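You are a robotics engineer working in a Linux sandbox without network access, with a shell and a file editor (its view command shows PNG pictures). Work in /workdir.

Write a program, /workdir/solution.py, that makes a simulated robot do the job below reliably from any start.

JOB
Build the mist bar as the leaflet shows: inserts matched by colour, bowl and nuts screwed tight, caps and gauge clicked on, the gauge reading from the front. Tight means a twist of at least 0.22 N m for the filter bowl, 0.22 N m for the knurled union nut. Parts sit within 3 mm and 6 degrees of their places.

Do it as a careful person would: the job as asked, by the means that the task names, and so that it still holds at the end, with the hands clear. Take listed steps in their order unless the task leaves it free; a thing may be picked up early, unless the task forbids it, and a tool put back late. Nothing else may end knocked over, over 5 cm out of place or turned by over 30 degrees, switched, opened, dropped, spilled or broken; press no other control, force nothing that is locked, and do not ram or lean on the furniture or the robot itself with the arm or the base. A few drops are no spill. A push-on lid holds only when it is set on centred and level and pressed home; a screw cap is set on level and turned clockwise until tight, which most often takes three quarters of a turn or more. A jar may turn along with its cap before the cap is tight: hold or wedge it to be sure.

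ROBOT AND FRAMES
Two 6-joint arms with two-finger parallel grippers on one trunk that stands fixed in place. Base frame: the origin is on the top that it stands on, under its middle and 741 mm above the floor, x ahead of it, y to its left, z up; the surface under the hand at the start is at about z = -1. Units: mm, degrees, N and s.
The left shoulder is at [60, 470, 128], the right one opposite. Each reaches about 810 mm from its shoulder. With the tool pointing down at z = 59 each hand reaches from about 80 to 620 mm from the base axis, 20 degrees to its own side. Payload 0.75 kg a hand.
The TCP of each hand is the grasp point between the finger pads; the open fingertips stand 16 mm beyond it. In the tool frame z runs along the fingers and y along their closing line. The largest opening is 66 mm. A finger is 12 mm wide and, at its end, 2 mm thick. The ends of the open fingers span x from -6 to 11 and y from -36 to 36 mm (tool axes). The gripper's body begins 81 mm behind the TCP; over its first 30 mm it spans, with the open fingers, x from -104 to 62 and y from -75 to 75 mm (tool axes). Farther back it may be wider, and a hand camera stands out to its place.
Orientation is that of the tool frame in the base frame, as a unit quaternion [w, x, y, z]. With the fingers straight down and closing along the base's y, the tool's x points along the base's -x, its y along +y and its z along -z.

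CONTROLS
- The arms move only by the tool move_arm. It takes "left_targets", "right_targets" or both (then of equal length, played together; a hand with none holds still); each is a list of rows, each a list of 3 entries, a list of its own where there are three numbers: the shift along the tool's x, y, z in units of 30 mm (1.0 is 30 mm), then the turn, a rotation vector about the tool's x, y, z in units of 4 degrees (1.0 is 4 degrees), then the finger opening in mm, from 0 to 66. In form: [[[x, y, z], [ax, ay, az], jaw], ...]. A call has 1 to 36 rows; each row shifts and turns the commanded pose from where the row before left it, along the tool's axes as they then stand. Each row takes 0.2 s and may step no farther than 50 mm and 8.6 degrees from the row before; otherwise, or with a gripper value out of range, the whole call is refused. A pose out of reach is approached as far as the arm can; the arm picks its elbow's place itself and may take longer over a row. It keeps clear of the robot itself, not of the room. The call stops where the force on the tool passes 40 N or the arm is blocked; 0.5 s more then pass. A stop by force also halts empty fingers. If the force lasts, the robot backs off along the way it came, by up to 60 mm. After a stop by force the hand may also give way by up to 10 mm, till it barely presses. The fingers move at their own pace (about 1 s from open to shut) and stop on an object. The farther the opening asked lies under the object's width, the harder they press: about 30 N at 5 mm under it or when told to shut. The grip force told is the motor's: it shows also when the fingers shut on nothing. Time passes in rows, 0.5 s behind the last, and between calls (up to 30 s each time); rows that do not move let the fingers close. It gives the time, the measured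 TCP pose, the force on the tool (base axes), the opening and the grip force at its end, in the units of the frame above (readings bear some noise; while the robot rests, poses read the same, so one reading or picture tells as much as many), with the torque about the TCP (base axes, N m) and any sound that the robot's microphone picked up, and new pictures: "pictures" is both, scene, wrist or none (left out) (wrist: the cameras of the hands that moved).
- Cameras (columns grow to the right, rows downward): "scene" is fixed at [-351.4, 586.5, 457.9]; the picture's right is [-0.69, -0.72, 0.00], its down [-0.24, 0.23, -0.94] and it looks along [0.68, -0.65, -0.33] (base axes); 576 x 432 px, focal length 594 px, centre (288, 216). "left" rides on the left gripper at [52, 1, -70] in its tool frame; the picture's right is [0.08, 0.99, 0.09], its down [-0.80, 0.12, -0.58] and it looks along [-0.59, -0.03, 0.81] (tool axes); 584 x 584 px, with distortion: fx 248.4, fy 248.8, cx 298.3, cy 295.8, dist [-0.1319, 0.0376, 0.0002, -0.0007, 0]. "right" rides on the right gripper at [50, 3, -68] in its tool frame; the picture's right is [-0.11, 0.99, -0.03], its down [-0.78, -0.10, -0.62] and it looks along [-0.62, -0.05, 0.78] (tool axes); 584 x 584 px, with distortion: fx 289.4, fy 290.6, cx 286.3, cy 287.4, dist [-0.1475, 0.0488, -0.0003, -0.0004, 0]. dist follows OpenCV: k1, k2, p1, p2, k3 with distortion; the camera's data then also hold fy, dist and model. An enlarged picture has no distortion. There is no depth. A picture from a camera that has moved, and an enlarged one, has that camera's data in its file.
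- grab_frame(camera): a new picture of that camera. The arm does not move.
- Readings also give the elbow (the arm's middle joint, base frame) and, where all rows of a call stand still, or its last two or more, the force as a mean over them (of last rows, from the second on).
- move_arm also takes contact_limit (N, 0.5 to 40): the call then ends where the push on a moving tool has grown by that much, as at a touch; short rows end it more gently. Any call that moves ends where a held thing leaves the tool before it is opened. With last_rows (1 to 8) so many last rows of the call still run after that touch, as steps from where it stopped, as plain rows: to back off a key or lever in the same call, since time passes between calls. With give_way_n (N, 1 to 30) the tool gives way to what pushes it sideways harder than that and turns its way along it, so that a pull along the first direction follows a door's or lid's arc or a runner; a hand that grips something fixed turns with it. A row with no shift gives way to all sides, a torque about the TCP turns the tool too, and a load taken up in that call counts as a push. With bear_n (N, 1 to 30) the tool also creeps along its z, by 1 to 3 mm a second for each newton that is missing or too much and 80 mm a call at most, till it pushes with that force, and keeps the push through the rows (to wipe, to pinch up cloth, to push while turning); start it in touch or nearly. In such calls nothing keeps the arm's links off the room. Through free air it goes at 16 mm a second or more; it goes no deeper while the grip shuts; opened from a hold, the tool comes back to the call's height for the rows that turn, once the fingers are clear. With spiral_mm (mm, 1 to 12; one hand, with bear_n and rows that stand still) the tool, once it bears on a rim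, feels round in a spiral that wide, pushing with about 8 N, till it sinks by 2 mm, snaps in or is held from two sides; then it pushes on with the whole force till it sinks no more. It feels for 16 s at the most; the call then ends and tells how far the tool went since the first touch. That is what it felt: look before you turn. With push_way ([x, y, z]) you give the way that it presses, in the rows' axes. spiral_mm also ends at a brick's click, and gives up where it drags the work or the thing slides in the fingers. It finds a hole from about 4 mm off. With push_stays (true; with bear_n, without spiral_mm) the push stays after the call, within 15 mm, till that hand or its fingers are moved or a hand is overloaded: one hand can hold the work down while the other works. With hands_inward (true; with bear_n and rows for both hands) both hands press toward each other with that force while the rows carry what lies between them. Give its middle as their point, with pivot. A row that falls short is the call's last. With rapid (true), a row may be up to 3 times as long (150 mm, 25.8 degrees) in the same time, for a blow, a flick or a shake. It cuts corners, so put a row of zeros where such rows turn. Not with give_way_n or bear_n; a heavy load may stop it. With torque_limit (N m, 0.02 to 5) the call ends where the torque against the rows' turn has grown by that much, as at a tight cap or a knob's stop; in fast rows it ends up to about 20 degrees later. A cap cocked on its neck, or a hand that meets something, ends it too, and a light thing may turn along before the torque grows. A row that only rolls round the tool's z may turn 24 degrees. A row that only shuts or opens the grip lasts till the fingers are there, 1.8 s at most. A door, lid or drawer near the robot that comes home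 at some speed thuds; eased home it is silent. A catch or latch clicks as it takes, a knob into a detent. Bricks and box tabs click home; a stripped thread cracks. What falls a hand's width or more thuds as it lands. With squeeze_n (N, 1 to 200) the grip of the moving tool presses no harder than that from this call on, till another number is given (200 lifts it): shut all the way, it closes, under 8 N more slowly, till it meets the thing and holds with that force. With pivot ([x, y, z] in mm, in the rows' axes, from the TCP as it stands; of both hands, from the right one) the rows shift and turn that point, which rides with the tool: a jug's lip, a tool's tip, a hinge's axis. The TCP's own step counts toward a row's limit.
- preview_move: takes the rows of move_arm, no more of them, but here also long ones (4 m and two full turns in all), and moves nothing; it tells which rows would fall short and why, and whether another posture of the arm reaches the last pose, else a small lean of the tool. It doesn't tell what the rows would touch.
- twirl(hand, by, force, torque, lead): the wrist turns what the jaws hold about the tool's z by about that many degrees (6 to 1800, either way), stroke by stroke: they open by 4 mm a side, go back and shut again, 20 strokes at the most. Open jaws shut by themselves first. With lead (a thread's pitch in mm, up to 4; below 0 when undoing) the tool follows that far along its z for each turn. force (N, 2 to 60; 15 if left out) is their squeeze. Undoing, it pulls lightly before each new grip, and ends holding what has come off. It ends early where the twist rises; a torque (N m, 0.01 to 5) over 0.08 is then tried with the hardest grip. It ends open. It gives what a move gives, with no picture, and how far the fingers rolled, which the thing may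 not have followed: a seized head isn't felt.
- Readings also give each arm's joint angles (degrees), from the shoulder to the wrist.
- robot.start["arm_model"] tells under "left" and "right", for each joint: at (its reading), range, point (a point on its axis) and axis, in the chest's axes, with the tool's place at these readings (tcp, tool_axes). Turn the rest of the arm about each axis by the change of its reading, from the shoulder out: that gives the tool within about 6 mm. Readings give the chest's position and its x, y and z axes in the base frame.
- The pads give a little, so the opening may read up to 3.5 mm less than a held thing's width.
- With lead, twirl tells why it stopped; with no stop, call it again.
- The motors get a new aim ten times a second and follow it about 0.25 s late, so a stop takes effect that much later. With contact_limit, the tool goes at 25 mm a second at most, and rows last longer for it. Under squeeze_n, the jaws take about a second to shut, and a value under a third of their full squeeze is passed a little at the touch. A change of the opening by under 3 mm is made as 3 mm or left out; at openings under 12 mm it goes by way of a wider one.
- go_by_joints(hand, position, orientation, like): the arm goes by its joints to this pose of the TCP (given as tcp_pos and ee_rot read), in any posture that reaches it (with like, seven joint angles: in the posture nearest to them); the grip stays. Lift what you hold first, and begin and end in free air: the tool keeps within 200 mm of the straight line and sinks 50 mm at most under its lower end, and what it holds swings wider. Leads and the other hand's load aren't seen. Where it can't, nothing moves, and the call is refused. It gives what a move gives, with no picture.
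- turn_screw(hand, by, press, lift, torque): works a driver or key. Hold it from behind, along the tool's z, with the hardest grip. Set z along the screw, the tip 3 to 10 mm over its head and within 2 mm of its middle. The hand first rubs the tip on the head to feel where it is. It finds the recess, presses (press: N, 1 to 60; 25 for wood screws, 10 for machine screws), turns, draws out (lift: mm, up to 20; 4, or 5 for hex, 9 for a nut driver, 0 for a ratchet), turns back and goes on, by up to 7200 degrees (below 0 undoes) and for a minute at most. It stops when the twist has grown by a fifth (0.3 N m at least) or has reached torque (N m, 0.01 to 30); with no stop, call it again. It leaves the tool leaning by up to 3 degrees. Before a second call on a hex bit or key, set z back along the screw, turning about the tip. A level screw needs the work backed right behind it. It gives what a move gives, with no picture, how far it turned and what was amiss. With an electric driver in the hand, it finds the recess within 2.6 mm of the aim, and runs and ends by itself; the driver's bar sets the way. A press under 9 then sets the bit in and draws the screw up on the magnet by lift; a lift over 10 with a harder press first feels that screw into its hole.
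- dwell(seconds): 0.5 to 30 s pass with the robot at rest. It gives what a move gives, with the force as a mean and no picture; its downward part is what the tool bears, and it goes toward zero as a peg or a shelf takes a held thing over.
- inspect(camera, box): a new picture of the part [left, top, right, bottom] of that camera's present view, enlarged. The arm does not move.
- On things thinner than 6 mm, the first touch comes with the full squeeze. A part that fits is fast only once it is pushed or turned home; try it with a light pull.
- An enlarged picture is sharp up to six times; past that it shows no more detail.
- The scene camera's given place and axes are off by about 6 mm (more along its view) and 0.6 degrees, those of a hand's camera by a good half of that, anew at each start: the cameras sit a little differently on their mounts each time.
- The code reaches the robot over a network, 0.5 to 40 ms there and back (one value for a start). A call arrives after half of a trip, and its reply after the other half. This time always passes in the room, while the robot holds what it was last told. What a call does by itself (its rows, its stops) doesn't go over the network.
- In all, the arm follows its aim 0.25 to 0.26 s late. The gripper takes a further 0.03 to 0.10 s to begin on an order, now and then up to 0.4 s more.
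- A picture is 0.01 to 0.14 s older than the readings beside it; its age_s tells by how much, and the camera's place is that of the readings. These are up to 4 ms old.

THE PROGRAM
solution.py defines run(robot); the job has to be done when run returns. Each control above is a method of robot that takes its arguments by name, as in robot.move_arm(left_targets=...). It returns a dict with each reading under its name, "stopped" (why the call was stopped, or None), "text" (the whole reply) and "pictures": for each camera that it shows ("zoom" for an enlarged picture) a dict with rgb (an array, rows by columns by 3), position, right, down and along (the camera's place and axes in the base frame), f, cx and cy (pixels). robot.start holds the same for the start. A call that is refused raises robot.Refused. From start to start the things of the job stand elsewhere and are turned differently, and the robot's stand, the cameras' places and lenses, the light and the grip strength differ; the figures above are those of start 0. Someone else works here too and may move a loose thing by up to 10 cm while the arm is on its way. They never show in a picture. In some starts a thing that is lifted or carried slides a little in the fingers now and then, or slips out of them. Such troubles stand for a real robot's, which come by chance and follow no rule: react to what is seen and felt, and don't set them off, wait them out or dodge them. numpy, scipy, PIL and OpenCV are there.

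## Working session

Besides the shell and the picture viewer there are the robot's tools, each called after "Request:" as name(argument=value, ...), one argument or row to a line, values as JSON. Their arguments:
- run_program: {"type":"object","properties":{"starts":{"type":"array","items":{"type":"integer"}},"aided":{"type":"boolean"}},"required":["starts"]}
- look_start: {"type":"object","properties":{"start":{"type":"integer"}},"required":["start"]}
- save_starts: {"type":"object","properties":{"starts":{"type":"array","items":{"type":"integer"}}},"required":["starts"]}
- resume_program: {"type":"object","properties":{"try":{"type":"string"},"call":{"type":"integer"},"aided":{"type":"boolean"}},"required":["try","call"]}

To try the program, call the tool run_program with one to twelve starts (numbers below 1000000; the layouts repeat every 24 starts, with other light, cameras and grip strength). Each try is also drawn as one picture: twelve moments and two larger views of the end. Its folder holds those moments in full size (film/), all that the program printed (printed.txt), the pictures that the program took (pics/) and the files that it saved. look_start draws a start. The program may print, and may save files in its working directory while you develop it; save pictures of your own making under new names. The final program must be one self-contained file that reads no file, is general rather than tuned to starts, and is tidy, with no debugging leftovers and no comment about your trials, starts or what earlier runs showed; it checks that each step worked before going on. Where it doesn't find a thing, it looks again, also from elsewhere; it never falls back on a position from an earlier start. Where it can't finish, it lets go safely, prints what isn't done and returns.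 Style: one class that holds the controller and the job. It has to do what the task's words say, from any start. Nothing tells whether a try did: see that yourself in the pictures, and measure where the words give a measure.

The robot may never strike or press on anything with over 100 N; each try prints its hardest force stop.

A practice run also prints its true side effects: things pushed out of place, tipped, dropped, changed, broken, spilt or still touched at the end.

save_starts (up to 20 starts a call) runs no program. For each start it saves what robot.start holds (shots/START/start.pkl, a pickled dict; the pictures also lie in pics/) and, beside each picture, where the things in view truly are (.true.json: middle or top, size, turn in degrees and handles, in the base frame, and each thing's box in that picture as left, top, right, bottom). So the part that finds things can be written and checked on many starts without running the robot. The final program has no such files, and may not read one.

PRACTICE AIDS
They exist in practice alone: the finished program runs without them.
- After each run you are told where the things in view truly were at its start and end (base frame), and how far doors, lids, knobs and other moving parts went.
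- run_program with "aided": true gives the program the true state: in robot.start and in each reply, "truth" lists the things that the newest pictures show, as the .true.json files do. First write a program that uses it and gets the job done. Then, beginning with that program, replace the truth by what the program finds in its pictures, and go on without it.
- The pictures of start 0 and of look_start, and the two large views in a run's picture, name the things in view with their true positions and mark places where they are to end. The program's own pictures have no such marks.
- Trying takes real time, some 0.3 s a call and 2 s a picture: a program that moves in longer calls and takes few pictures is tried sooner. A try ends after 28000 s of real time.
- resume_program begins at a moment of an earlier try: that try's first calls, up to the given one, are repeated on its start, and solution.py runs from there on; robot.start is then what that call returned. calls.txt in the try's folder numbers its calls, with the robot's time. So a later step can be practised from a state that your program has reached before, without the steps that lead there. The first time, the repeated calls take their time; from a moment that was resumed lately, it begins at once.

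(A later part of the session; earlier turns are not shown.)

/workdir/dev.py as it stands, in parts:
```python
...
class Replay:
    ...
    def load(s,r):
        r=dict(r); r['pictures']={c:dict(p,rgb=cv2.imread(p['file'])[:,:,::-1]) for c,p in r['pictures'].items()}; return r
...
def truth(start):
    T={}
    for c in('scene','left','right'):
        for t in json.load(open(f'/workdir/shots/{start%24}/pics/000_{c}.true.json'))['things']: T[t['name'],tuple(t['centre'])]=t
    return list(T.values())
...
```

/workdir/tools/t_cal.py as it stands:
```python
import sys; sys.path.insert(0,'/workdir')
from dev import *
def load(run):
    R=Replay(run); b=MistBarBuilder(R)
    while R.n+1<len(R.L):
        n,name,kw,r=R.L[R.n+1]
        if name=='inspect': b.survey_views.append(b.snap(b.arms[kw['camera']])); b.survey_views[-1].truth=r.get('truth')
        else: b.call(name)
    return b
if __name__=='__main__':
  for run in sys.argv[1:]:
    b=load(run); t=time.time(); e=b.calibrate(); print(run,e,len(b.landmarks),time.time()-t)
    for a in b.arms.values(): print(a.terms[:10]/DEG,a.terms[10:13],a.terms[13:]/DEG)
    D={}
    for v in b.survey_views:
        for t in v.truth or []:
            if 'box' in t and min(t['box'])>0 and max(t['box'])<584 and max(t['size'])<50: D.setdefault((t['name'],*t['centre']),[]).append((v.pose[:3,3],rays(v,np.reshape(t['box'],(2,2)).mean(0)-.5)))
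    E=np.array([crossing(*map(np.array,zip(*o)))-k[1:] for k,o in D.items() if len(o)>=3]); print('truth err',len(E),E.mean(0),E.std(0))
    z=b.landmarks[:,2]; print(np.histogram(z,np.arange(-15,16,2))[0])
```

```bash
cd /workdir && cat src/50_outline.py src/60_search.py
```

```text
    # ------------------------------------------------------------------ outlines

    def distance_to(self, thing, points):
        local = (points - thing.pose[:3, 3]) @ thing.pose[:3, :3] * (8 / self.scale)
        row = np.clip(local[..., 2] + 160.5, 0, 959).astype(int)
        column = np.minimum(np.hypot(local[..., 0], local[..., 1]) + 0.5, 399).astype(int)
        return distance_map(thing.kind)[row, column] * self.scale

    def creases(self, thing, eye):
        """Points on a thing's rims and on its silhouette from an eye, and the directions of these lines."""
        profile = np.array(SHAPES[thing.kind]) * self.scale
        x, y, z = carried(inverse(thing.pose), eye)
        points, tangents = [], []
        for (r0, z0), (r1, z1) in zip(profile, np.roll(profile, -1, 0)):
            if r0 > 0:
                angles = np.linspace(0, 2 * np.pi, int(8 + 2.5 * r0), endpoint=False)
                points.append(circle(r0, z0, angles))
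                tangents.append(circle(1, 0, angles + np.pi / 2))
            cosine = (r0 + (r1 - r0) * (z - z0) / (z1 - z0)) / (np.hypot(x, y) + 1e-6) if z1 > z0 + 1.5 else 1
            for side in (-1, 1) if abs(cosine) < 1 else ():
                low, high = circle(np.r_[r0, r1], np.r_[z0, z1], np.arctan2(y, x) + side * np.arccos(cosine))
                points.append(np.linspace(low, high, int(3 + (z1 - z0) / 2))[1:-1])
                tangents.append(np.tile(unit(high - low), (len(points[-1]), 1)))
        return carried(thing.pose, np.vstack(points)), np.vstack(tangents) @ thing.pose[:3, :3].T

    def free_mask(self, view):
        """The part of a view that the hand's own fingers leave free."""
        if not hasattr(view, "free"):
            view.free = np.zeros(view.rgb.shape[:2], np.uint8)
            view.free[3:-3, 3:-3] = 1
            for side in (-1, 1):
                rings = [[(x, side * (view.jaw / 2 + y), z) for x in (back - 0.5, front + 0.5) for y in (inner, outer)]
                         for z, back, front, inner, outer in FINGER]
                pixels = project(view, carried(view.tool, rings)).clip(-9999, 9999).astype(np.int32)
                for k in range(len(rings) - 1):
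                    cv2.fillConvexPoly(view.free, cv2.convexHull(pixels[k:k + 2].reshape(-1, 2)), 0)
        return view.free

    def in_sight(self, view, points, things=()):
        """Which points a view shows, with the fingers and these things in the way."""
        free = self.free_mask(view)
        column, row = np.clip(project(view, points).round(), 0, np.array(free.shape[::-1]) - 1).astype(int).T
        seen = free[row, column] > 0
        if len(things):
            near = points[seen, None]
            probes = near + unit(view.pose[:3, 3] - near) * (0.6 + np.arange(24)[:, None] ** 1.5 * 0.7)
            seen[seen] = np.min([self.distance_to(thing, probes).min(1) for thing in things], 0) > -0.2
        return seen

    def edge_scans(self, view, points, tangents, reach):
        """The edge strength across a line at each point, and how many cells it moves as the point moves a mm."""
        pixels = project(view, points)
        along = unit(project(view, points + 0.1 * tangents) - pixels)
        across = along[:, ::-1] * (1, -1)
        cell = max(0.3, reach / SCAN * view.focal / np.linalg.norm(points.mean(0) - view.pose[:3, 3]))
        blur = max(0.8, 0.8 * cell)
        scan = pixels[:, None] + across[:, None] * np.arange(-SCAN, SCAN + 1)[:, None] * cell
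        step = max(1.5, 1.5 * blur)
        (left, top), (right, bottom) = np.maximum([scan.min((0, 1)) - 4 * step, scan.max((0, 1)) + 4 * step], 0).astype(int)
        image = cv2.GaussianBlur(np.sqrt(view.rgb[top:bottom, left:right].astype(np.float32) + 8), (0, 0), blur)
        scan -= left, top

        def tone(ahead, aside):
            where = (scan + (ahead * across + aside * along)[:, None] * step).astype(np.float32)
            return cv2.remap(image, where, None, cv2.INTER_LINEAR, borderMode=cv2.BORDER_REPLICATE)

        a, b, c, d = tone(1, 1.5), tone(1, -1.5), tone(-1, 1.5), tone(-1, -1.5)
        change = np.maximum(0, np.linalg.norm(a + b - c - d, axis=2) - 0.7 * np.linalg.norm(a - b + c - d, axis=2)) / 2
        peak = cv2.dilate(change, np.ones((1, 2 * int(2.5 * step / cell) + 1)))
        strength = change ** 2 / (peak + 0.4) ** 2
        strength[:, [0, -1]] = strength.mean()
        slope = [((project(view, points + 0.1 * axis) - pixels) * across).sum(1) for axis in np.eye(3)]
        return strength, np.array(slope).T * 10 / cell

    def best_change(self, strength, slope):
        """The change, in units of its expected size, that lays most points on edges; and the score there."""
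        rows = np.arange(len(strength)) * strength.shape[1]
        flat = strength.ravel()
        slope = slope.astype(np.float32)
        size = slope.shape[1]

        def scores(changes):
            place = np.clip(changes.astype(np.float32) @ slope.T + SCAN, 0, 2 * SCAN - 0.01)
            cell = place.astype(int)
            low = flat[cell + rows]
            return (low + (flat[cell + rows + 1] - low) * (place - cell)).mean(1) - 0.004 * (changes ** 2).sum(1)

        best = np.zeros((1, size))
        for width, count, keep in ((0.4, 1500, 12), (0.15, 600, 6), (0.07, 300, 3), (0.04, 200, 1), (0.02, 150, 1),
                                   (0.01, 100, 1), (0.004, 100, 1)):
            spread = np.linalg.cholesky(np.linalg.inv(slope.T @ slope / len(slope) / SCAN ** 2 + np.eye(size) / 9))
            changes = np.vstack([best, best[np.arange(count) % len(best)] + self.dice[:count, :size] @ spread.T * width])
            best = changes[np.argsort(-scores(changes))[:keep]]
        return best[0], float(scores(best)[0])

    def fit(self, things, views, freedom, reaches=(6.0, 2.0), hiding=()):
        """Move things as one body till their outlines lie on the views' edges. Returns how well they do.

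        Each row of freedom is a shift, a turn about the first thing's middle and a growth, at its expected size.
        """
        score = 0.0
        for reach in reaches:
            middle = self.middle(things[0])
            strengths, slopes = [], []
            for view in views:
                points, tangents = map(np.vstack, zip(*[self.creases(thing, view.pose[:3, 3]) for thing in things]))
                seen = self.in_sight(view, points, [*things, *hiding, *view.held])
                if seen.sum() >= 12:
                    strength, slope = self.edge_scans(view, points[seen], tangents[seen], reach)
                    lever = points[seen] - middle
                    strengths.append(strength)
                    slopes.append(np.c_[slope, np.cross(lever, slope), (lever * slope).sum(1)] @ freedom.T)
            if not strengths:
                return 0.0
            stride = 1 + sum(map(len, slopes)) // 500
            change, score = self.best_change(np.vstack(strengths)[::stride], np.vstack(slopes)[::stride])
            change = change @ freedom
            rotation, growth = turn(change[3:6]), 1 + change[6]
            for thing in things:
                origin = middle + change[:3] + rotation @ (thing.pose[:3, 3] - middle) * growth
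                thing.pose = frame(rotation @ thing.pose[:3, :3], origin)
            self.scale *= growth
        return score

    def height(self, thing):
        return max(z for _, z in SHAPES[thing.kind]) * self.scale

    def radius(self, thing):
        return max(r for r, _ in SHAPES[thing.kind]) * self.scale

    def middle(self, thing):
        return carried(thing.pose, UP * self.height(thing) / 2)

    # ------------------------------------------------------------------ finding things

    def on_plan(self, view, image):
        """A view's image laid out on the plan of the bench."""
        lens = np.array([[view.focal, 0, view.centre[0]], [0, view.focal, view.centre[1]], [0, 0, 1]])
        grid = np.array([[CELL, 0, PLAN_CORNER[0]], [0, CELL, PLAN_CORNER[1]], [0, 0, self.table], [0, 0, 1]])
        return cv2.warpPerspective(image, lens @ inverse(view.pose)[:3] @ grid, PLAN_SIZE, None,
                                   cv2.WARP_INVERSE_MAP | cv2.INTER_LINEAR, cv2.BORDER_REPLICATE)

    def lay_out(self, views, blinds=()):
        """Put views on the plan, leaving out the fingers, the far room and these convex bodies."""
        for view in views:
            rows, columns = view.rgb.shape[:2]
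            steep = rays(view, np.dstack(np.meshgrid(np.linspace(0, columns, 60), np.linspace(0, rows, 60))))[..., 2]
            view.open = self.free_mask(view) * (cv2.resize(steep, (columns, rows)) < -0.45)
            for points in blinds:
                points = points[carried(inverse(view.pose), points)[:, 2] > 20]
                if len(points):
                    cv2.fillConvexPoly(view.open, cv2.convexHull(project(view, points).astype(np.int32)), 0)
            blur = 0.4 * CELL * view.focal / (view.pose[2, 3] - self.table)
            view.plan = self.on_plan(view, cv2.GaussianBlur(view.rgb, (0, 0), blur))
            view.covers, view.tones = self.on_plan(view, view.open * 255), {}

    def tone_map(self, views, tone, height, unseen=0.0):
        """For each cell at a height over the bench, how far the views agree that it has a tone."""
        total = np.zeros(PLAN_SIZE[::-1] + (2,), np.float32) + np.float32([60 * unseen, 60])
        for view in views:
            if tone not in view.tones:
                view.tones[tone] = np.dstack([tone_of(tone, view.plan) * view.covers, view.covers]).astype(np.uint8)
            part = height / (view.pose[2, 3] - self.table)
            lift = np.c_[np.eye(2) * (1 - part), (view.pose[:2, 3] - PLAN_CORNER) / CELL * part]
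            total += cv2.warpAffine(view.tones[tone], lift, PLAN_SIZE)
        return total[..., 0] / total[..., 1]

    def cell_place(self, row, column, height=0.0):
        return np.r_[PLAN_CORNER + CELL * np.array([column, row]), self.table + height]

    def best_views(self, views, place, count=4):
        """The views that show a place largest."""
        def worth(view):
            pixels = project(view, place + box_corners([-8] * 3, [8] * 3)).round()
            column, row = np.clip(pixels, 0, np.array(view.open.shape[::-1]) - 1).astype(int).T
            return (view.open[row, column].mean() - 0.7) * view.focal / np.linalg.norm(view.pose[:3, 3] - place)
        return sorted([view for view in views if worth(view) > 0], key=worth, reverse=True)[:count]

    def find_bar(self, views):
        """Find the row of three coloured rings, and from it the bar's pose and the size of the kit."""
        rings = []
        for tone in TONES["insert"]:
            answer = cv2.filter2D(self.tone_map(views, tone, 47), -1, stencil("nut", 1.07, 0, 0))
            rings.append([(tone, self.cell_place(*cell)) for cell in peaks(answer, 5, 0.1)])
        best = 0.3
        for trio in product(*rings):
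            for (first, a), (second, b), (third, c) in permutations(trio):
                self.scale = np.linalg.norm(c - a) / (NECKS[4][1] - NECKS[2][1])
                if abs(self.scale - 1) > 0.15 or np.linalg.norm((a + c) / 2 - b) > 7:
                    continue
                heading = about_z(np.arctan2(*(c - a)[1::-1]))
                necks = [Record(kind=kind, tone=tone, pose=frame(heading, b + heading[:, 0] * (x - NECKS[3][1]) * self.scale))
                         for (kind, x), tone in zip(NECKS, (None, None, first, second, third))]
                score = self.fit(necks[2:] + necks[:2], views, freedoms((3, 3, 3), (0, 0, 0.02), 0.02), (8, 3, 1.5))
                if score > best:
                    best, self.necks, scale = score, necks, self.scale
        self.scale = scale if self.necks else 1.0
        return bool(self.necks)

    def find_rectangle(self, pale, sizes, yaws, near):
        """The pose and size of the rectangle, within some distance of a place, that stands out most on a map."""
        best, cell, half = (-np.inf,), 4.0, 180
        offsets = (np.arange(2 * half) - half) * cell
        far = np.hypot(*np.meshgrid(offsets, offsets)) > near[1]
        for yaw in yaws:
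            axes = about_z(yaw)[:2, :2]
            sampling = np.c_[axes * cell, near[0][:2] - PLAN_CORNER - axes.sum(1) * half * cell] / CELL
            turned = cv2.warpAffine(pale, sampling, (2 * half, 2 * half), flags=cv2.WARP_INVERSE_MAP | cv2.INTER_LINEAR)
            for size in sizes:
                cells = (np.array(size) / cell / 2).astype(int) * 2 + 1
                inner, outer = (cv2.boxFilter(turned, -1, tuple(cells + extra), normalize=False) for extra in (0, 8))
                answer = inner / cells.prod() - (outer - inner) / ((cells + 8).prod() - cells.prod()) - far
                row, column = np.unravel_index(answer.argmax(), answer.shape)
                if answer[row, column] > best[0]:
                    middle = np.r_[near[0][:2] + axes @ offsets[[column, row]], self.table]
                    best = answer[row, column], frame(about_z(yaw), middle), np.array(size, float)
        return best

    def find_furniture(self, views):
        """Find the leaflet's stand behind the bar and the two boards."""
        pale = self.tone_map(views, "pale", 6, unseen=0.5)
        bar = self.necks[2].pose
        yaw = np.arctan2(bar[1, 0], bar[0, 0])
        sizes = [(width, 0.46 * width) for width in range(364, 490, 16)]
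        self.stand = self.find_rectangle(pale, sizes, yaw + np.arange(-30, 31, 1.5) * DEG, (carried(bar, (0, 330, 0)), 200))
        self.boards = []
        for size in BOARD_SIZES:
            score, pose, size = self.find_rectangle(pale, [np.array(size) * self.scale], np.arange(0, 180, 2) * DEG,
                                                    (bar[:3, 3], 560))
            self.boards.append((score, pose, size))
            corners = (carried(pose, box_corners(np.r_[-size / 2, 0], np.r_[size / 2, 0]))[:, :2] - PLAN_CORNER) / CELL
            cv2.fillConvexPoly(pale, cv2.convexHull(corners.astype(np.int32)), 0)

    def resting(self, kind, tone, tilt, yaw, place):
        """A part that rests with its middle over a place."""
        thing = Record(kind=kind, tone=tone, pose=frame(about_z(yaw) @ about_y(tilt)))
        radii, heights = np.array(SHAPES[kind]).T * self.scale
        lowest = (heights * np.cos(tilt) - radii * np.sin(tilt)).min()
        thing.pose[:3, 3] = place - self.middle(thing) * (1, 1, 0) - UP * lowest
        return thing

    def guesses(self, views, kind, tone, tilt, count):
        """Parts at the places where the views agree on the right tone in the right shape."""
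        lying = 0 < tilt < np.pi
        level = self.middle(self.resting(kind, tone, tilt, 0, np.zeros(3)))[2] if tilt else TELLTALE[kind] * self.scale
        choices, answers = [], []
        for support in np.array([0, BOARD_TOP, HOLDER_TOP][:3 if kind in ("seal", "gauge") else 2]) * self.scale:
            tones = self.tone_map(views, tone, support + level)
            for yaw in np.arange(0, np.pi, np.pi / 10) if lying else [0]:
                choices.append((support, yaw))
                answers.append(cv2.filter2D(tones, -1, stencil(kind, self.scale, tilt, yaw)))
        answers = np.array(answers)
        for row, column in peaks(answers.max(0), count, 0.08):
            order = np.argsort(-answers[:, row, column])
            support, yaw = choices[order[0]]
            turns = 1 if not lying else 2 if kind in ("riser", "screen") else 8
            for extra in np.arange(turns) * 2 * np.pi / turns:
                guess = self.resting(kind, tone, tilt, yaw + extra, self.cell_place(row, column, support))
                guess.likeness = answers[order[0], row, column]
                yield guess

    def overlap(self, a, b):
        """Whether two things claim the same room."""
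        for one, another in ((a, b), (b, a)):
            x, y, z = carried(inverse(one.pose), carried(another.pose, np.outer([.1, .3, .5, .7, .9], UP) * self.height(another))).T
            if np.any((np.hypot(x, y) < self.radius(one) + 0.4 * self.radius(another)) & (z > -3) & (z < self.height(one) + 3)):
                return True
        return False

    def take_stock(self, views):
        """Look in these views for all parts whose place isn't known: first for standing ones, then in any pose."""
        found = []
        for standing, least in ((True, 0.56), (False, 0.40)):
            missing = [(part.kind, part.tone) for part in self.parts if part.pose is None]
            known = self.necks + [part for part in self.parts if part.pose is not None]
            for kind, tone in sorted(set(missing)):
                for tilt in RESTS[kind][:1] if standing else RESTS[kind][1:]:
                    for guess in self.guesses(views, kind, tone, tilt * DEG, 8 if standing else 5):
                        if any(self.overlap(guess, thing) for thing in known):
                            continue
                        best = self.best_views(views, self.middle(guess))
                        twist = (0.2, 0.08, 0) if 0 < tilt < 180 else (0, 0, 0)
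                        freedom = np.vstack([freedoms((4, 4, 4)), freedoms((0, 0, 0), twist, axes=guess.pose)])
                        guess.score = self.fit([guess], best, freedom, (8, 4, 2))
                        guess.worth = guess.score + 0.3 * guess.likeness - 0.06 * (len(best) < 2)
                        guess.nv = len(best)
                        found.append(guess)
            for guess in sorted(found, key=lambda guess: -guess.worth):
                known = self.necks + [part for part in self.parts if part.pose is not None]
                free = [part for part in self.parts if part.pose is None and (part.kind, part.tone) == (guess.kind, guess.tone)]
                if free and guess.worth > least and not any(self.overlap(guess, thing) for thing in known):
                    free[0].pose = guess.pose
                    free[0].guess = guess
        return found
```

```bash
cd /workdir && cat dev.py build.sh && cat exp/ops.py && cat tools/t_find.py && cat solution.py && ls tools state exp
```

```text
"""development wrapper: logging, state saving, offline replay"""
import os
os.environ['OPENBLAS_NUM_THREADS']='1'; os.environ['OMP_NUM_THREADS']='1'
import pickle, time, glob, json, sys
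from mist import *
np.set_printoptions(precision=2,suppress=True,linewidth=200)
_out=[None]
def P(*a):
    if _out[0] is None: _out[0]=open('out.txt','w')
    print(*a,file=_out[0]); _out[0].flush()
class Logged:
    def __init__(s,robot):
        s._r=robot; s.start=robot.start; s.Refused=robot.Refused; s.f=open('log.pkl','wb'); s.n=0; s.rec('start',{},robot.start)
    def rec(s,name,kw,r):
        d={k:v for k,v in r.items() if k!='pictures'}
        d['pictures']={c:{k:v for k,v in p.items() if k!='rgb'} for c,p in r.get('pictures',{}).items()}
        pickle.dump((s.n,name,kw,d),s.f); s.f.flush()
    def __getattr__(s,name):
        def f(**kw):
            s.n+=1
            try: r=getattr(s._r,name)(**kw)
            except s.Refused as e:
                s.rec(name,kw,{'refused':str(e)}); raise
            s.rec(name,kw,r); return r
        return f
def readlog(run):
    L=[];f=open(run+'/log.pkl','rb')
    while True:
        try: L.append(pickle.load(f))
        except Exception: break
    cnt={}
    for n,name,kw,r in L:
        for c,p in r.get('pictures',{}).items():
            if c not in cnt: cnt[c]=iter(sorted(glob.glob(f'{run}/pics/*_{c}.png'),key=lambda x:int(os.path.basename(x).split('_')[0])))
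            p['file']=next(cnt[c],None)
    return L
class Diverged(BaseException): pass
class Replay:
    class Refused(Exception): pass
    def __init__(s,run,strict=False):
        s.L=readlog(run); s.n=0; s.start=s.load(s.L[0][3]); s.strict=strict
    def load(s,r):
        r=dict(r); r['pictures']={c:dict(p,rgb=cv2.imread(p['file'])[:,:,::-1]) for c,p in r['pictures'].items()}; return r
    def __getattr__(s,name):
        def f(**kw):
            s.n+=1
            if s.n>=len(s.L) or s.L[s.n][1]!=name: raise Diverged(s.n)
            if 'refused' in s.L[s.n][3]: raise s.Refused(s.L[s.n][3]['refused'])
            return s.load(s.L[s.n][3])
        return f
def truth(start):
    T={}
    for c in('scene','left','right'):
        for t in json.load(open(f'/workdir/shots/{start%24}/pics/000_{c}.true.json'))['things']: T[t['name'],tuple(t['centre'])]=t
    return list(T.values())
def save_state(b,path,views=False):
    d={k:v for k,v in b.__dict__.items() if k not in('robot','reading') and not callable(v)}
    if not views: d['survey_views']=[]; d['matches']={}
    pickle.dump(d,open(path,'wb'))
def load_state(b,path): b.__dict__.update(pickle.load(open(path,'rb')))
def extra(r): return {k:v for k,v in r.items() if not k.startswith(('left_','right_','chest','left joints','right joints')) and k not in('text','pictures','truth','clock') and v is not None}
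def resumed(robot,state,cls=None):
    b=(cls or MistBarBuilder).__new__(cls or MistBarBuilder); b.robot=Logged(robot); b.dice=np.random.default_rng(0).standard_normal((2000,7)); load_state(b,state)
    b.call('dwell',seconds=0.5)
    for a in b.arms.values(): b.correct_aim(a)
    return b
def cube(c,r): return np.array(c)+np.array([[1,0,0],[-1,0,0],[0,1,0],[0,-1,0],[0,0,1],[0,0,-1]])*r*1.2
#!/bin/sh
cd /workdir; cat src/[0-9]*.py > mist.py
import sys; sys.path.insert(0,'/workdir'); sys.path.insert(0,'/workdir/tools')
from draw import *
GRIP=dict(insert=(16.5,11.6),riser=(36,16.6),nut=(6,30),cap=(3,18),seal=(-2,49),screen=(38,24.4),gauge=(21,40),bowl=(38,44))
class X(MistBarBuilder):
    def setup(s): s.ims=[]; s.labels=[]; s.V=[]
    def done(s):
        pickle.dump(s.V,open('views.pkl','wb')); save_state(s,'state.pkl')
        if s.ims: mont(s.ims,6,'viz.png',1,s.labels)
    def go(s,a,T): return s.swing(a,[s.motors_for(a,T)])
    def over(s,a,T,z=190):
        X=s.tool(a); s.glide(a,shifted(X,[0,0,max(0,z-X[2,3])]),30); s.go(a,shifted(T,[0,0,z-T[2,3]])); s.glide(a,T,25); s.correct_aim(a)
    def look(s,a,t,m=6):
        v=s.snap(a,np.vstack([carried(t.pose,circle(s.radius(t)+m,z,np.arange(8)*np.pi/4)) for z in(min(z for _,z in SHAPES[t.kind])-m,s.height(t)+m)]))
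        if a.load is not None and a.load is not t: v.held=[Record(kind=a.load.kind,pose=v.tool@a.grip)]
        return v
    def keep(s,v,ts,label):
        s.V.append((label,Record(**{k:x for k,x in vars(v).items() if k not in('tones','free')}),[Record(kind=t.kind,pose=t.pose.copy()) for t in ts])); s.ims.append(draw(s,v,ts,size=270)); s.labels.append(label)
    def show(s,a,tag,T):
        X=s.tool(a); r=s.reading; P(s.robot.n,tag,'dx',X[:3,3]-T[:3,3],'rot',turn_of(X@inverse(T))/DEG,'F',r[a.name+'_force'],r[a.name+'_wrist_torque'],'o',s.opening(a),r[a.name+'_gripper_force'],extra(r))
    def down(s,a,p,roll=0): return frame(about_z(np.arctan2(*(np.array(p)-a.shoulder)[1::-1])+roll*DEG)@about_y(np.pi),p)
    def in_hand(s,a):
        t=a.load; t.pose=s.tool(a)@a.grip; v=s.look(a,t,4); F=FR(2,.7,2,1.5*DEG,4*DEG)@block_diag(v.tool[:3,:3].T,v.tool[:3,:3].T,1)
        sc=s.fit([t],[v],F,(4,1.5)); g=inverse(v.tool)@t.pose; P('inhand',t.kind,round(sc,2),a.grip[:3,3],g[:3,3],g[:2,2]/DEG); a.grip=g; s.keep(v,[t],'hand')
    def pick(s,a,t,roll=0,force=20,x=2):
        h,w=GRIP[t.kind]
        def G():
            T=s.down(a,t.pose[:3,3]+UP*(h+16),roll); return shifted(T,-x*T[:3,0])
        a.jaw=66; s.over(a,shifted(G(),UP*80)); v1=s.look(a,t,14); sc=s.fit([t],[v1],FR(5,5,1),(10,3)); P('far',t.kind,round(sc,2),t.pose[:3,3]); s.keep(v1,[t],'far')
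        s.glide(a,shifted(G(),UP*25)); v2=s.look(a,t); sc=s.fit([t],[v2],FR(2,2,2),(3,1.2)); P('near',round(sc,2),t.pose[:3,3]); s.keep(v2,[t],'near')
        s.set_jaw(a,w+14); s.glide(a,G(),8); s.settle(a,G(),across=.8,along=1); s.show(a,'at',G())
        a.jaw=46.8 if t.kind=='seal' else 0; s.play(a,[a.aim],squeeze_n=force); s.show(a,'shut',G()); a.load=t; a.grip=inverse(s.tool(a))@t.pose
        G0=G()
        if t.kind=='seal':
            for z in (8,): s.glide(a,shifted(G0,UP*z),2); s.show(a,'lift',G0); s.in_hand(a)
        s.glide(a,shifted(G0,UP*50),10); s.show(a,'lift',G0); s.in_hand(a)
    def press(s,a,T,forces):
        q=s.motors_for(a,T); J=arm_jacobian(a.shoulder,q,T[:3,3]); base=a.aim.copy()
        for f in forces:
            if s.play(a,[base-J[2]*f/STIFFNESS]*2): s.show(a,'STOP',T); return
            s.show(a,f'press{f}',T)
            if s.reading[a.name+'_force'][2]>33: break
        s.play(a,list(np.linspace(a.aim,s.joints(a)+DRAG*[0,1,0,0,0,0],3)))
    def put(s,a,host,hosts,meet,seat,roll=0,forces=(3,6),release=True,yaw=None):
        t=a.load
        def G(z):
            T=s.down(a,host.pose[:3,3],roll); ax=(T@a.grip)[:3,2]; R=turn(np.cross(ax,UP))@T[:3,:3]
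            return frame(R,host.pose[:3,3]+UP*z-R@a.grip[:3,3])
        top=max(meet,max(h.pose[2,3]+s.height(h) for h in hosts)-host.pose[2,3]); T=G(top+15); s.over(a,shifted(T,-35*T[:3,0]),max(190,T[2,3]+20)); s.in_hand(a); v=s.look(a,hosts[-1],10); sc=s.fit(hosts,[v],FR(2,2,1),(4,1.5)); P('host',round(sc,2),host.pose[:3,3]); s.keep(v,hosts,'host')
        s.glide(a,G(top+10)); s.settle(a,G(top+8),a.grip[:3,3],1.2,3); s.glide(a,G(meet+3),5); ok=s.settle(a,G(meet+3),a.grip[:3,3],.5); s.show(a,f'hover{ok}',G(meet+3))
        s.glide(a,G(meet-3),2); s.show(a,'enter',G(meet-3))
        s.follow(a,s.line(a,G(meet-3),G(seat),4)); s.show(a,'seat',G(seat)); s.press(a,G(seat),forces); s.show(a,'eased',G(seat)); s.T=G(seat); s.in_hand(a); P('height',t.pose[:3,3]-host.pose[:3,3])
        if release: s.release(a,host,hosts)
    def release(s,a,host,hosts):
        t=a.load; s.set_jaw(a,GRIP[t.kind][1]+14); s.show(a,'open',s.T); a.load=None; s.correct_aim(a); s.glide(a,shifted(s.tool(a),UP*35),8); s.set_jaw(a,66); s.show(a,'up',s.T); s.correct_aim(a)
        v=s.look(a,t,12); sc=s.fit([t],[v],FR(1,1,4),(6,1.5),hosts); P('result',t.kind,round(sc,2),t.pose[:3,3]-host.pose[:3,3]); s.keep(v,[t]+hosts,'result')
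TH=lambda k,p:Record(kind=k,pose=frame(np.eye(3),p))
def push(s,a,T,most,step=3):
    f=0; trim=np.zeros(6); q=s.motors_for(a,T); J=arm_jacobian(a.shoulder,q,T[:3,3]); lead=a.aim-s.joints(a); lead=np.clip(lead,-DRAG,DRAG)
    dq=s.motors_for(a,shifted(T,-UP*3))-q; lead=np.clip(lead+DRAG*dq/(.08*DEG),-DRAG,DRAG)
    for k in range(25):
        left=s.tool(a)[2,3]-T[2,3]
        trim+=.4*(s.motors_for(a,shifted(T,UP*left))-s.joints(a))
        aim=s.motors_for(a,shifted(T,UP*(left-np.clip(left,0,step))))+lead+trim-J[2]*f/STIFFNESS
        st=s.play(a,[(a.aim+aim)/2,aim]); s.show(a,f'push{f}',T)
        if st or s.reading.get('heard'): break
        if left-(s.tool(a)[2,3]-T[2,3])<1.2:
            if f>=most: break
            f=min(most,f+5)
    s.play(a,list(np.linspace(a.aim,s.joints(a),3)))
X.push=push
import sys; sys.path.insert(0,'/workdir/tools')
from label import *
for n in map(int,sys.argv[1:]):
    b=blank(f'/workdir/state/v{n}.pkl'); z=b.landmarks[:,2]; b.table=np.median(z[np.abs(z+4)<10]); V=b.survey_views; t0=time.time(); b.necks=[]
    sc,L=pickle.load(open(f'/workdir/state/lab{n}.pkl','rb')); o=[]
    b.lay_out(V); ok=b.find_bar(V); t1=time.time(); b.find_furniture(V); t2=time.time()
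    o.append(f"== {n} {b.scale:.3f}/{sc:.3f} fil {b.necks[0].pose[:3,3]} p3 {b.necks[4].pose[:2,3]} reach {[round(min(np.linalg.norm((k.pose[:3,3]-a.shoulder)[:2]) for a in b.arms.values())) for k in b.necks]} {[k.tone[0] for k in b.necks[2:]]} "+' '.join(f'{s:.2f} {p[:2,3].round()} {z[0]:.0f}' for s,p,z in [b.stand]+b.boards))
    _,p,(w,d)=b.stand; tent=carried(p,[[x,y,z] for x in np.linspace(-w/2-8,w/2+8,20) for y,z in np.vstack([np.linspace((-d/2-4,0),(-d/2+.365*w,.64*w),10),np.linspace((-d/2+.365*w,.64*w),(d/2+5,0),10)])])
    bar=[carried(b.necks[0].pose,box_corners(*bx)*b.scale) for bx in BAR_BOXES]
    b.lay_out(V,[tent]+bar); b.parts=[Record(kind=k,tone=t,pose=None) for k in TONES for t in TONES[k]]
    F=b.take_stock(V); good=lambda g:any(l.kind==g.kind and np.linalg.norm(b.middle(l)-b.middle(g))<7 and abs(l.pose[:3,2]@g.pose[:3,2])>.95 for l in L)
    o.append(f'{t1-t0:.0f}+{t2-t1:.0f}+{time.time()-t2:.0f}s {len(F)} '+' '.join(p.kind[:3]+('-MISSING' if p.pose is None else f"{p.guess.score:.2f}/{p.guess.likeness:.2f}".replace('0.','.')+('' if good(p) else '-WRONG')) for p in b.parts))
    o.append('   false: '+' '.join(f"{g.kind}{np.arccos(g.pose[2,2].clip(-1,1))/DEG:.0f}:{g.score:.2f}/{g.likeness:.2f}[{g.nv}]@{next((l.kind for l in L if b.overlap(l,g)),b.middle(g).round())}" for g in sorted(F,key=lambda g:-g.worth) if not good(g) and g.worth>.38)[:330])
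    print('\n'.join(o),flush=True)
import sys; sys.path.insert(0,'/workdir')
from dev import *
def run(robot):
    t=time.time(); b=MistBarBuilder(Logged(robot))
    for arm in b.arms.values():
        T=b.tool(arm); r=T[:2,3]-arm.shoulder[:2]
        b.swing(arm,[b.motors_for(arm,b.outlook(arm,-arm.side*np.arctan2(r[1],r[0])/DEG,min(np.linalg.norm(r),430),abs(arm.aim[5])/DEG,8,0)),b.motors_for(arm,b.outlook(arm,0,260,0,0,0))])
    for arm in b.arms.values():
        arm.jaw=0
        for s in SURVEY:
            q=b.motors_for(arm,b.outlook(arm,*s)); st=b.swing(arm,[q]); P(s,b.in_range(q),q/DEG,(b.joints(arm)-q)/DEG,extra(b.reading))
            b.survey_views.append(b.snap(arm))
        b.swing(arm,[b.motors_for(arm,b.outlook(arm,0,260,0,0,0))])
    P(time.time()-t)
exp:
__pycache__
base.py
ops.py

state:
lab0.pkl
lab1.pkl
lab11.pkl
lab12.pkl
lab13.pkl
lab14.pkl
lab18.pkl
lab19.pkl
lab22.pkl
lab3.pkl
s0.pkl
v0.pkl
v1.pkl
v11.pkl
v12.pkl
v13.pkl
v14.pkl
v18.pkl
v19.pkl
v22.pkl
v3.pkl

tools:
__pycache__
ba.py
common.py
draw.py
fitk.py
fitk2.py
fr.py
fr2.py
hough.py
label.py
mkstates.py
mont.py
rect.py
sfm.py
t_cal.py
t_find.py
```

View /workdir/start0/pics/000_scene.png

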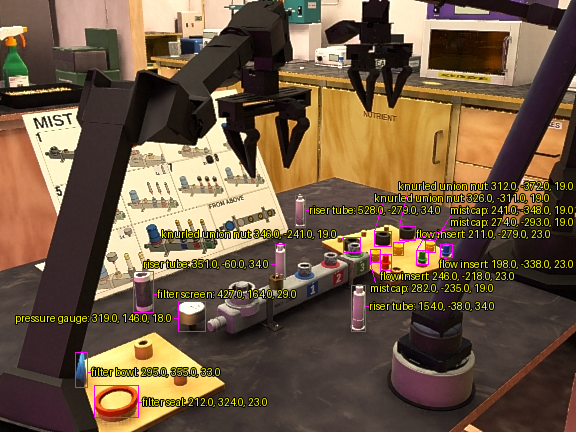

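```bash
cd /workdir && cat tools/draw.py tools/label.py tools/mont.py tools/mkstates.py && ls shots | tr '\n' ' ' && python3 -c "
from dev import *
for t in truth(0): print({k:v for k,v in t.items() if k!='box'})
for n in range(24): print(n,len(truth(n)),end='; ')
"
```

```text
import sys; sys.path.insert(0,'/workdir'); sys.path.insert(0,'/workdir/tools')
from rect import *
def blank(state=None):
    b=MistBarBuilder.__new__(MistBarBuilder); b.scale=1.; b.table=0.; b.dice=np.random.default_rng(0).standard_normal((2000,7))
    if state: load_state(b,state)
    return b
def draw(b,v,things,hiding=(),size=400,crop=True,gamma=.75,margin=1.25):
    pts=np.vstack([b.creases(t,v.pose[:3,3])[0] for t in things]); ok=b.in_sight(v,pts,[*things,*hiding,*getattr(v,'held',[])]); uv=project(v,pts)
    lo,hi=(uv.min(0).clip(0,584),uv.max(0).clip(0,584)) if crop else (np.zeros(2),np.full(2,584/margin)); c=(lo+hi)/2 if crop else np.full(2,292); w=max(20,(hi-lo).max()*margin); k=size/w
    M=np.array([[-k,0,size/2+k*c[0]],[0,-k,size/2+k*c[1]]])
    im=cv2.warpAffine((255*(v.rgb[:,:,::-1]/255.)**gamma).astype(np.uint8),M,(size,size),flags=cv2.INTER_CUBIC)
    for p in uv[ok]@M[:,:2].T+M[:,2]: cv2.circle(im,tuple(int(x) for x in (p*16).round()),18,(0,255,0) ,-1,cv2.LINE_AA,4)
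    return im
def FR(*s): return np.diag(np.r_[s,np.zeros(7-len(s))])[np.flatnonzero(s)]
import sys; sys.path.insert(0,'/workdir/tools')
from draw import *
KIND={'filter seal':'seal','filter screen':'screen','flow insert':'insert','riser tube':'riser','filter bowl':'bowl','pressure gauge':'gauge','knurled union nut':'nut','mist cap':'cap'}
STARTS=(0,1,3,11,12,13,14,18,19,22)
def best_views(b,p,n=4):
    V=[v for v in b.survey_views if b.in_sight(v,cube(p,20)).all()]
    return sorted(V,key=lambda v:np.linalg.norm(v.pose[:3,3]-p))[:n]
if __name__=='__main__':
  for n in map(int,sys.argv[1:]):
    b=blank(f'/workdir/state/v{n}.pkl'); T=[t for t in truth(n) if t['name'] in KIND]
    b.scale=np.mean([max(t['size'])/70 for t in T if t['name']=='riser tube']); out=[]
    for t in T:
        k=KIND[t['name']]; V=best_views(b,t['centre']); res=[]
        for yaw in (range(0,360,20) if t['tilt']>5 else [0]):
            th=Record(kind=k,pose=frame(about_z(yaw*DEG)@about_y(t['tilt']*DEG))); th.pose[:3,3]=t['centre']-b.middle(th)
            sc=b.fit([th],V,FR(6,6,3,0,0,.15*(t['tilt']>5)),(12,4,2)); res.append((sc,yaw,th))
        sc,_,th=max(res); th.score=sc; th.true=np.array(t['centre']); th.nv=len(V); out.append(th)
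    E=np.array([b.middle(t)-t.true for t in out]); m=np.median(E,0)
    print(n,round(b.scale,3),m,' '.join(f"{t.kind[:3]}{t.score:.2f}"+('!' if np.linalg.norm(e-m)>5 else '')+(f'[{t.nv}]' if t.nv<4 else '') for t,e in zip(out,E)))
    pickle.dump((b.scale,out),open(f'/workdir/state/lab{n}.pkl','wb'))
import sys, cv2, numpy as np
def mont(paths, cols, out, scale=1.0, labels=None):
    ims=[cv2.imread(p) if isinstance(p,str) else p for p in paths]
    ims=[cv2.resize(i,None,fx=scale,fy=scale,interpolation=cv2.INTER_AREA if scale<1 else cv2.INTER_CUBIC) for i in ims]
    h=max(i.shape[0] for i in ims); w=max(i.shape[1] for i in ims)
    rows=(len(ims)+cols-1)//cols
    M=np.zeros((rows*h,cols*w,3),np.uint8)
    for k,i in enumerate(ims):
        r,c=divmod(k,cols); M[r*h:r*h+i.shape[0],c*w:c*w+i.shape[1]]=i
        l=labels[k] if labels else (paths[k][-28:] if isinstance(paths[k],str) else str(k))
        cv2.putText(M,l,(c*w+3,r*h+14),0,0.45,(0,0,0),3);cv2.putText(M,l,(c*w+3,r*h+14),0,0.45,(0,255,0),1)
    cv2.imwrite(out,M)
if __name__=='__main__':
    mont(sys.argv[4:],int(sys.argv[2]),sys.argv[1],float(sys.argv[3]))
from t_cal import *
for run in sys.argv[1:]:
    b=load(run); t=time.time(); e=b.calibrate(); n=int(run.split('start')[-1])
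    D={}
    for v in b.survey_views:
        for t_ in v.truth or []:
            if 'box' in t_ and min(t_['box'])>0 and max(t_['box'])<584 and max(t_['size'])<50: D.setdefault((t_['name'],*t_['centre']),[]).append((v.pose[:3,3],rays(v,np.reshape(t_['box'],(2,2)).mean(0)-.5)))
    z=b.landmarks[:,2]; h,ed=np.histogram(z,np.arange(-20,25,2))
    print(n,round(e,2),len(b.landmarks),round(time.time()-t,1),h,min(t['foot_top_z'][0] for t in truth(n)))
    save_state(b,f'/workdir/state/v{n}.pkl',True)
0 1 10 1013 11 12 13 14 15 16 17 18 19 2 20 21 22 23 24 25 3 37 4 48 5 6 7 8 9 {'name': 'filter seal', 'centre': [212.0, 324.0, 23.0], 'size': [49.0, 49.0, 8.0], 'yaw': -161.0, 'tilt': 0, 'foot_top_z': [19.0, 27.0]}
{'name': 'filter screen', 'centre': [427.0, 164.0, 29.0], 'size': [25.0, 24.0, 60.0], 'yaw': 101.0, 'tilt': 0, 'foot_top_z': [-1.0, 58.0]}
{'name': 'flow insert', 'centre': [198.0, -338.0, 23.0], 'size': [20.0, 20.0, 28.0], 'yaw': -68.0, 'tilt': 0, 'foot_top_z': [9.0, 37.0]}
{'name': 'riser tube', 'centre': [351.0, -60.0, 34.0], 'size': [21.0, 20.0, 70.0], 'yaw': -122.0, 'tilt': 0, 'foot_top_z': [-1.0, 68.0]}
{'name': 'flow insert', 'centre': [246.0, -218.0, 23.0], 'size': [20.0, 20.0, 28.0], 'yaw': -67.0, 'tilt': 0, 'foot_top_z': [9.0, 37.0]}
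{'name': 'riser tube', 'centre': [154.0, -38.0, 34.0], 'size': [21.0, 20.0, 70.0], 'yaw': 45.0, 'tilt': 0, 'foot_top_z': [-1.0, 68.0]}
{'name': 'flow insert', 'centre': [211.0, -279.0, 23.0], 'size': [20.0, 20.0, 28.0], 'yaw': -130.0, 'tilt': 0, 'foot_top_z': [9.0, 37.0]}
{'name': 'riser tube', 'centre': [528.0, -279.0, 34.0], 'size': [21.0, 20.0, 70.0], 'yaw': -95.0, 'tilt': 0, 'foot_top_z': [-1.0, 68.0]}
{'name': 'filter bowl', 'centre': [295.0, 355.0, 33.0], 'size': [49.0, 49.0, 60.0], 'yaw': -109.0, 'tilt': 93, 'foot_top_z': [7.0, 58.0]}
{'name': 'pressure gauge', 'centre': [319.0, 146.0, 18.0], 'size': [40.0, 40.0, 38.0], 'yaw': -30.0, 'tilt': 0, 'foot_top_z': [-1.0, 37.0]}
{'name': 'knurled union nut', 'centre': [346.0, -241.0, 19.0], 'size': [32.0, 30.0, 20.0], 'yaw': 122.0, 'tilt': 0, 'foot_top_z': [9.0, 29.0]}
{'name': 'mist cap', 'centre': [282.0, -235.0, 19.0], 'size': [18.0, 18.0, 21.0], 'yaw': -11.0, 'tilt': 0, 'foot_top_z': [9.0, 30.0]}
{'name': 'knurled union nut', 'centre': [326.0, -311.0, 19.0], 'size': [32.0, 30.0, 20.0], 'yaw': -35.0, 'tilt': 0, 'foot_top_z': [9.0, 29.0]}
{'name': 'mist cap', 'centre': [274.0, -293.0, 19.0], 'size': [18.0, 18.0, 21.0], 'yaw': 137.0, 'tilt': 0, 'foot_top_z': [9.0, 30.0]}
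{'name': 'knurled union nut', 'centre': [312.0, -372.0, 19.0], 'size': [32.0, 30.0, 20.0], 'yaw': 91.0, 'tilt': 0, 'foot_top_z': [9.0, 29.0]}
{'name': 'mist cap', 'centre': [241.0, -348.0, 19.0], 'size': [18.0, 18.0, 21.0], 'yaw': -161.0, 'tilt': 0, 'foot_top_z': [9.0, 30.0]}
0 16; 1 16; 2 16; 3 16; 4 16; 5 16; 6 16; 7 16; 8 16; 9 16; 10 16; 11 16; 12 16; 13 16; 14 16; 15 16; 16 16; 17 16; 18 16; 19 16; 20 16; 21 16; 22 16; 23 16; 
```

```bash
cd /workdir && python3 -c "
import json
d=json.load(open('shots/0/pics/000_scene.true.json')); print({k:(v if k!='things' else len(v)) for k,v in d.items()})
from dev import *
K={'filter seal':'se','filter screen':'sc','flow insert':'in','riser tube':'ri','filter bowl':'bo','pressure gauge':'ga','knurled union nut':'nu','mist cap':'ca'}
for n in range(24):
    T=truth(n); o=[]
    for t in sorted(T,key=lambda t:t['name']):
        if K[t['name']] in('in','nu','ca'): continue
        c=np.array(t['centre']); o.append(f\"{K[t['name']]}({c[0]:.0f},{c[1]:.0f})\"+('L' if t['tilt']>5 else '')+('^' if t['foot_top_z'][0]>min(x['foot_top_z'][0] for x in T)+5 else ''))
    c=np.mean([t['centre'] for t in T if K[t['name']] in('in','nu','ca')],0)
    print(n,' '.join(o),f'tray({c[0]:.0f},{c[1]:.0f})')
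"
```

```text
{'time_s': 0.0, 'things': 16}
0 bo(295,355)L^ sc(427,164) se(212,324)^ ga(319,146) ri(351,-60) ri(154,-38) ri(528,-279) tray(271,-293)
1 bo(402,-404)L^ sc(627,-98) se(488,-421)^ ga(369,-162) ri(522,219) ri(227,130) ri(534,172) tray(377,300)
2 bo(195,344)L^ sc(155,65) se(111,304)^ ga(184,223)^ ri(326,-366)^ ri(353,-437) ri(105,-130) tray(215,-293)
3 bo(307,264)L^ sc(416,227)^ se(205,285)^ ga(304,93)^ ri(351,-81)^ ri(243,-147)L ri(304,-562)^ tray(371,-336)
4 bo(386,396)^ sc(403,74) se(295,348)^ ga(340,146) ri(172,11) ri(155,99) ri(429,-363) tray(259,-303)
5 bo(336,428)L^ sc(149,5) se(295,360)^ ga(412,381)^ ri(170,117) ri(339,-40) ri(86,-224) tray(259,-306)
6 bo(288,466)L sc(433,72) se(215,345)^ ga(352,269) ri(440,16) ri(280,-407) ri(395,-242) tray(145,-213)
7 bo(317,418)L^ sc(123,130) se(232,440)^ ga(331,281) ri(387,-180) ri(319,-6) ri(178,-379) tray(140,-190)
8 bo(440,415)L sc(22,155) se(299,279)^ ga(388,201)^ ri(384,32) ri(100,-89) ri(394,-327) tray(215,-298)
9 bo(240,301)L^ sc(355,233) se(147,302)^ ga(262,217)^ ri(169,-201) ri(346,99) ri(112,-320) tray(264,-311)
10 bo(388,557)L sc(337,54)^ se(300,444)^ ga(369,347)^ ri(367,-265)^ ri(412,-157)^ ri(428,87)^ tray(176,-172)
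11 bo(43,-248)^ sc(-63,-185) se(112,-290)^ ga(86,-174)^ ri(369,490) ri(295,55) ri(201,150) tray(510,186)
12 bo(76,-271)L^ sc(-91,-267) se(126,-321)^ ga(19,-168) ri(246,-44) ri(79,35) ri(88,244) tray(249,179)
13 bo(384,463)L sc(163,111)L^ se(296,354)^ ga(334,240)^ ri(362,-220)^ ri(417,-174)^ ri(104,-305)L^ tray(158,-237)
14 bo(336,421)L sc(94,91)^ se(227,398)^ ga(248,257)^ ri(372,-441)^ ri(378,51)^ ri(445,-160)^ tray(190,-253)
15 bo(308,324)^ sc(388,88) se(232,331)^ ga(311,245)^ ri(349,-72) ri(178,-71) ri(239,-204) tray(374,-279)
16 bo(289,386)^ sc(383,48) se(216,402)^ ga(220,244) ri(43,-279) ri(331,55) ri(535,-252) tray(221,-250)Traceback (most recent call last):
  File "<string>", line 9, in <module>
    if K[t['name']] in('in','nu','ca'): continue
       ~^^^^^^^^^^^
KeyError: 'leaflet'
```

```bash
cd /workdir && ls runs | tr '\n' ' '; grep -l snap runs/*/out.txt; grep -h -B7 -A1 "snap" runs/*/out.txt | cut -c1-150 | head -40; grep -h -o "'stopped': '[^']*'" runs/*/out.txt | sort | uniq -c; grep -h -o "'heard': '[^']*'" runs/*/out.txt | sort | uniq -c
```

```text
002_start1 004_start21 005_start21 006_start21 006_start4 006_start7 007_start4 007_start7 008_start7 010_start0 010_start11 010_start12 011_start0 012_start0 013_start0 014_start0 015_start0 016_start0 017_start0 018_start0 019_start0 020_start0 021_start0 022_start0 023_start0 024_start0 025_start0 026_start0 027_start0 028_start0 029_start0 030_start1 030_start13 030_start14 030_start18 030_start19 030_start22 030_start3 runs/021_start0/out.txt
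runs/022_start0/out.txt
inhand cap 0.61 [ 2.15 -0.51 19.18] [ 2.13 -0.48 19.28] [-0.06  0.04]
host 0.27 [ 274.98 -101.48   -0.99]
56 hoverTrue dx [-0.24 -0.4   0.31] rot [-0.03 -0.04 -0.02] F [-1.6, -0.3, 0.4] [-0.07, 0.05, 0.0] o 16.7 29.8 {}
57 enter dx [ 0.38 -0.21  2.7 ] rot [ 0.04 -0.17 -0.03] F [1.3, 1.4, 3.5] [-0.14, 0.15, -0.01] o 16.7 29.5 {}
58 seat dx [0.06 0.32 0.03] rot [0.1  0.16 0.48] F [0.9, 2.7, 6.1] [-0.23, 0.07, -0.02] o 16.7 30.2 {}
59 press3 dx [ 0.25  0.41 -0.29] rot [0.17 0.11 0.47] F [2.0, 5.7, 12.6] [-0.21, 0.2, -0.05] o 16.7 30.0 {}
60 press6 dx [ 0.26  0.51 -0.28] rot [0.19 0.08 0.48] F [1.6, 3.0, 14.2] [-0.18, 0.1, -0.02] o 16.7 29.6 {}
61 press9 dx [ 0.43  0.39 -1.  ] rot [0.21 0.06 0.54] F [1.5, 1.7, 15.1] [-0.06, -0.03, 0.01] o 16.7 29.5 {'heard': 'snap'}
62 press12 dx [ 0.43  0.39 -1.01] rot [0.18 0.02 0.56] F [0.1, 0.2, 15.5] [0.18, -0.01, 0.0] o 16.7 30.3 {}
--
106 hoverTrue dx [-0.18  0.2   1.22] rot [0.   0.1  0.23] F [-4.7, 10.1, -3.2] [-0.23, -0.17, 0.01] o 38.3 30.2 {'stops so far': '23, the hardest at 4
107 enter dx [ 0.   -0.37  2.47] rot [-0.29 -0.04 -0.24] F [0.7, 0.7, 2.6] [0.31, 0.07, 0.01] o 38.3 30.4 {'stops so far': '23, the hardest at 43 N'}
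108 seat dx [ 0.6  -0.2   0.76] rot [-0.11 -0.07  0.11] F [1.2, -2.1, 3.6] [0.25, 0.15, -0.04] o 38.3 30.0 {'stops so far': '23, the hardest at 43 N'}
109 press3 dx [ 0.59 -0.19  0.36] rot [-0.13 -0.08  0.11] F [-0.6, 0.8, 6.3] [0.0, 0.04, 0.01] o 38.3 29.5 {'stops so far': '23, the hardest at 43 N'}
110 press6 dx [ 0.31 -0.61  0.38] rot [-0.24 -0.08  0.05] F [0.9, -1.2, 12.5] [0.01, -0.07, 0.05] o 38.3 30.0 {'stops so far': '23, the hardest at 43 
111 press9 dx [ 0.31 -0.61  0.38] rot [-0.24 -0.08  0.05] F [-1.8, 3.7, 12.0] [-0.32, -0.07, -0.05] o 38.3 30.4 {'stops so far': '23, the hardest at 4
112 press12 dx [ 0.31 -0.61  0.38] rot [-0.24 -0.08  0.05] F [-1.3, 0.7, 14.0] [-0.18, -0.13, 0.02] o 38.3 29.5 {'stops so far': '23, the hardest at 4
113 press15 dx [ 0.1  -0.17 -0.54] rot [-0.19 -0.08  0.04] F [2.4, -6.5, 22.1] [0.33, 0.1, -0.01] o 38.3 30.1 {'heard': 'snap', 'stops so far': '23, t
114 press18 dx [ 0.1  -0.17 -0.54] rot [-0.19 -0.08  0.04] F [-1.7, 3.1, 18.3] [-0.24, -0.02, 0.02] o 38.3 30.8 {'stops so far': '23, the hardest at 4
      2 'stopped': 'stopped in row 1 (left hand): the force on the tool passed its limit at 40 N (the readings are from after the stop); the commanded pose is now the measured one'
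      1 'stopped': 'stopped in row 17 (right hand): the torque grew by the amount asked; the commanded pose is now the measured one'
      1 'stopped': 'stopped in row 2 (left hand): the held thing left the tool; the commanded pose is now the measured one'
      1 'stopped': 'stopped in row 20 (left hand): the torque grew by the amount asked; the commanded pose is now the measured one'
      1 'stopped': 'stopped in row 3 (left hand): the force on the tool passed its limit at 43 N (the readings are from after the stop); the commanded pose is now the measured one'
      1 'stopped': 'stopped in row 3 (left hand): the held thing left the tool; the commanded pose is now the measured one'
      1 'stopped': 'stopped in row 3 (right hand): the force on the tool passed its limit at 40 N (the readings are from after the stop); the commanded pose is now the measured one'
      1 'stopped': 'stopped in row 4 (left hand): the held thing left the tool; the commanded pose is now the measured one'
      1 'stopped': 'stopped in row 4 (right hand): the held thing left the tool; the commanded pose is now the measured one'
      1 'stopped': 'stopped in row 5 (left hand): the held thing left the tool; the commanded pose is now the measured one'
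      1 'stopped': 'the grip shut on nothing'
      2 'stopped': 'the jaws are shut, and hold nothing'
      2 'heard': 'snap'
```

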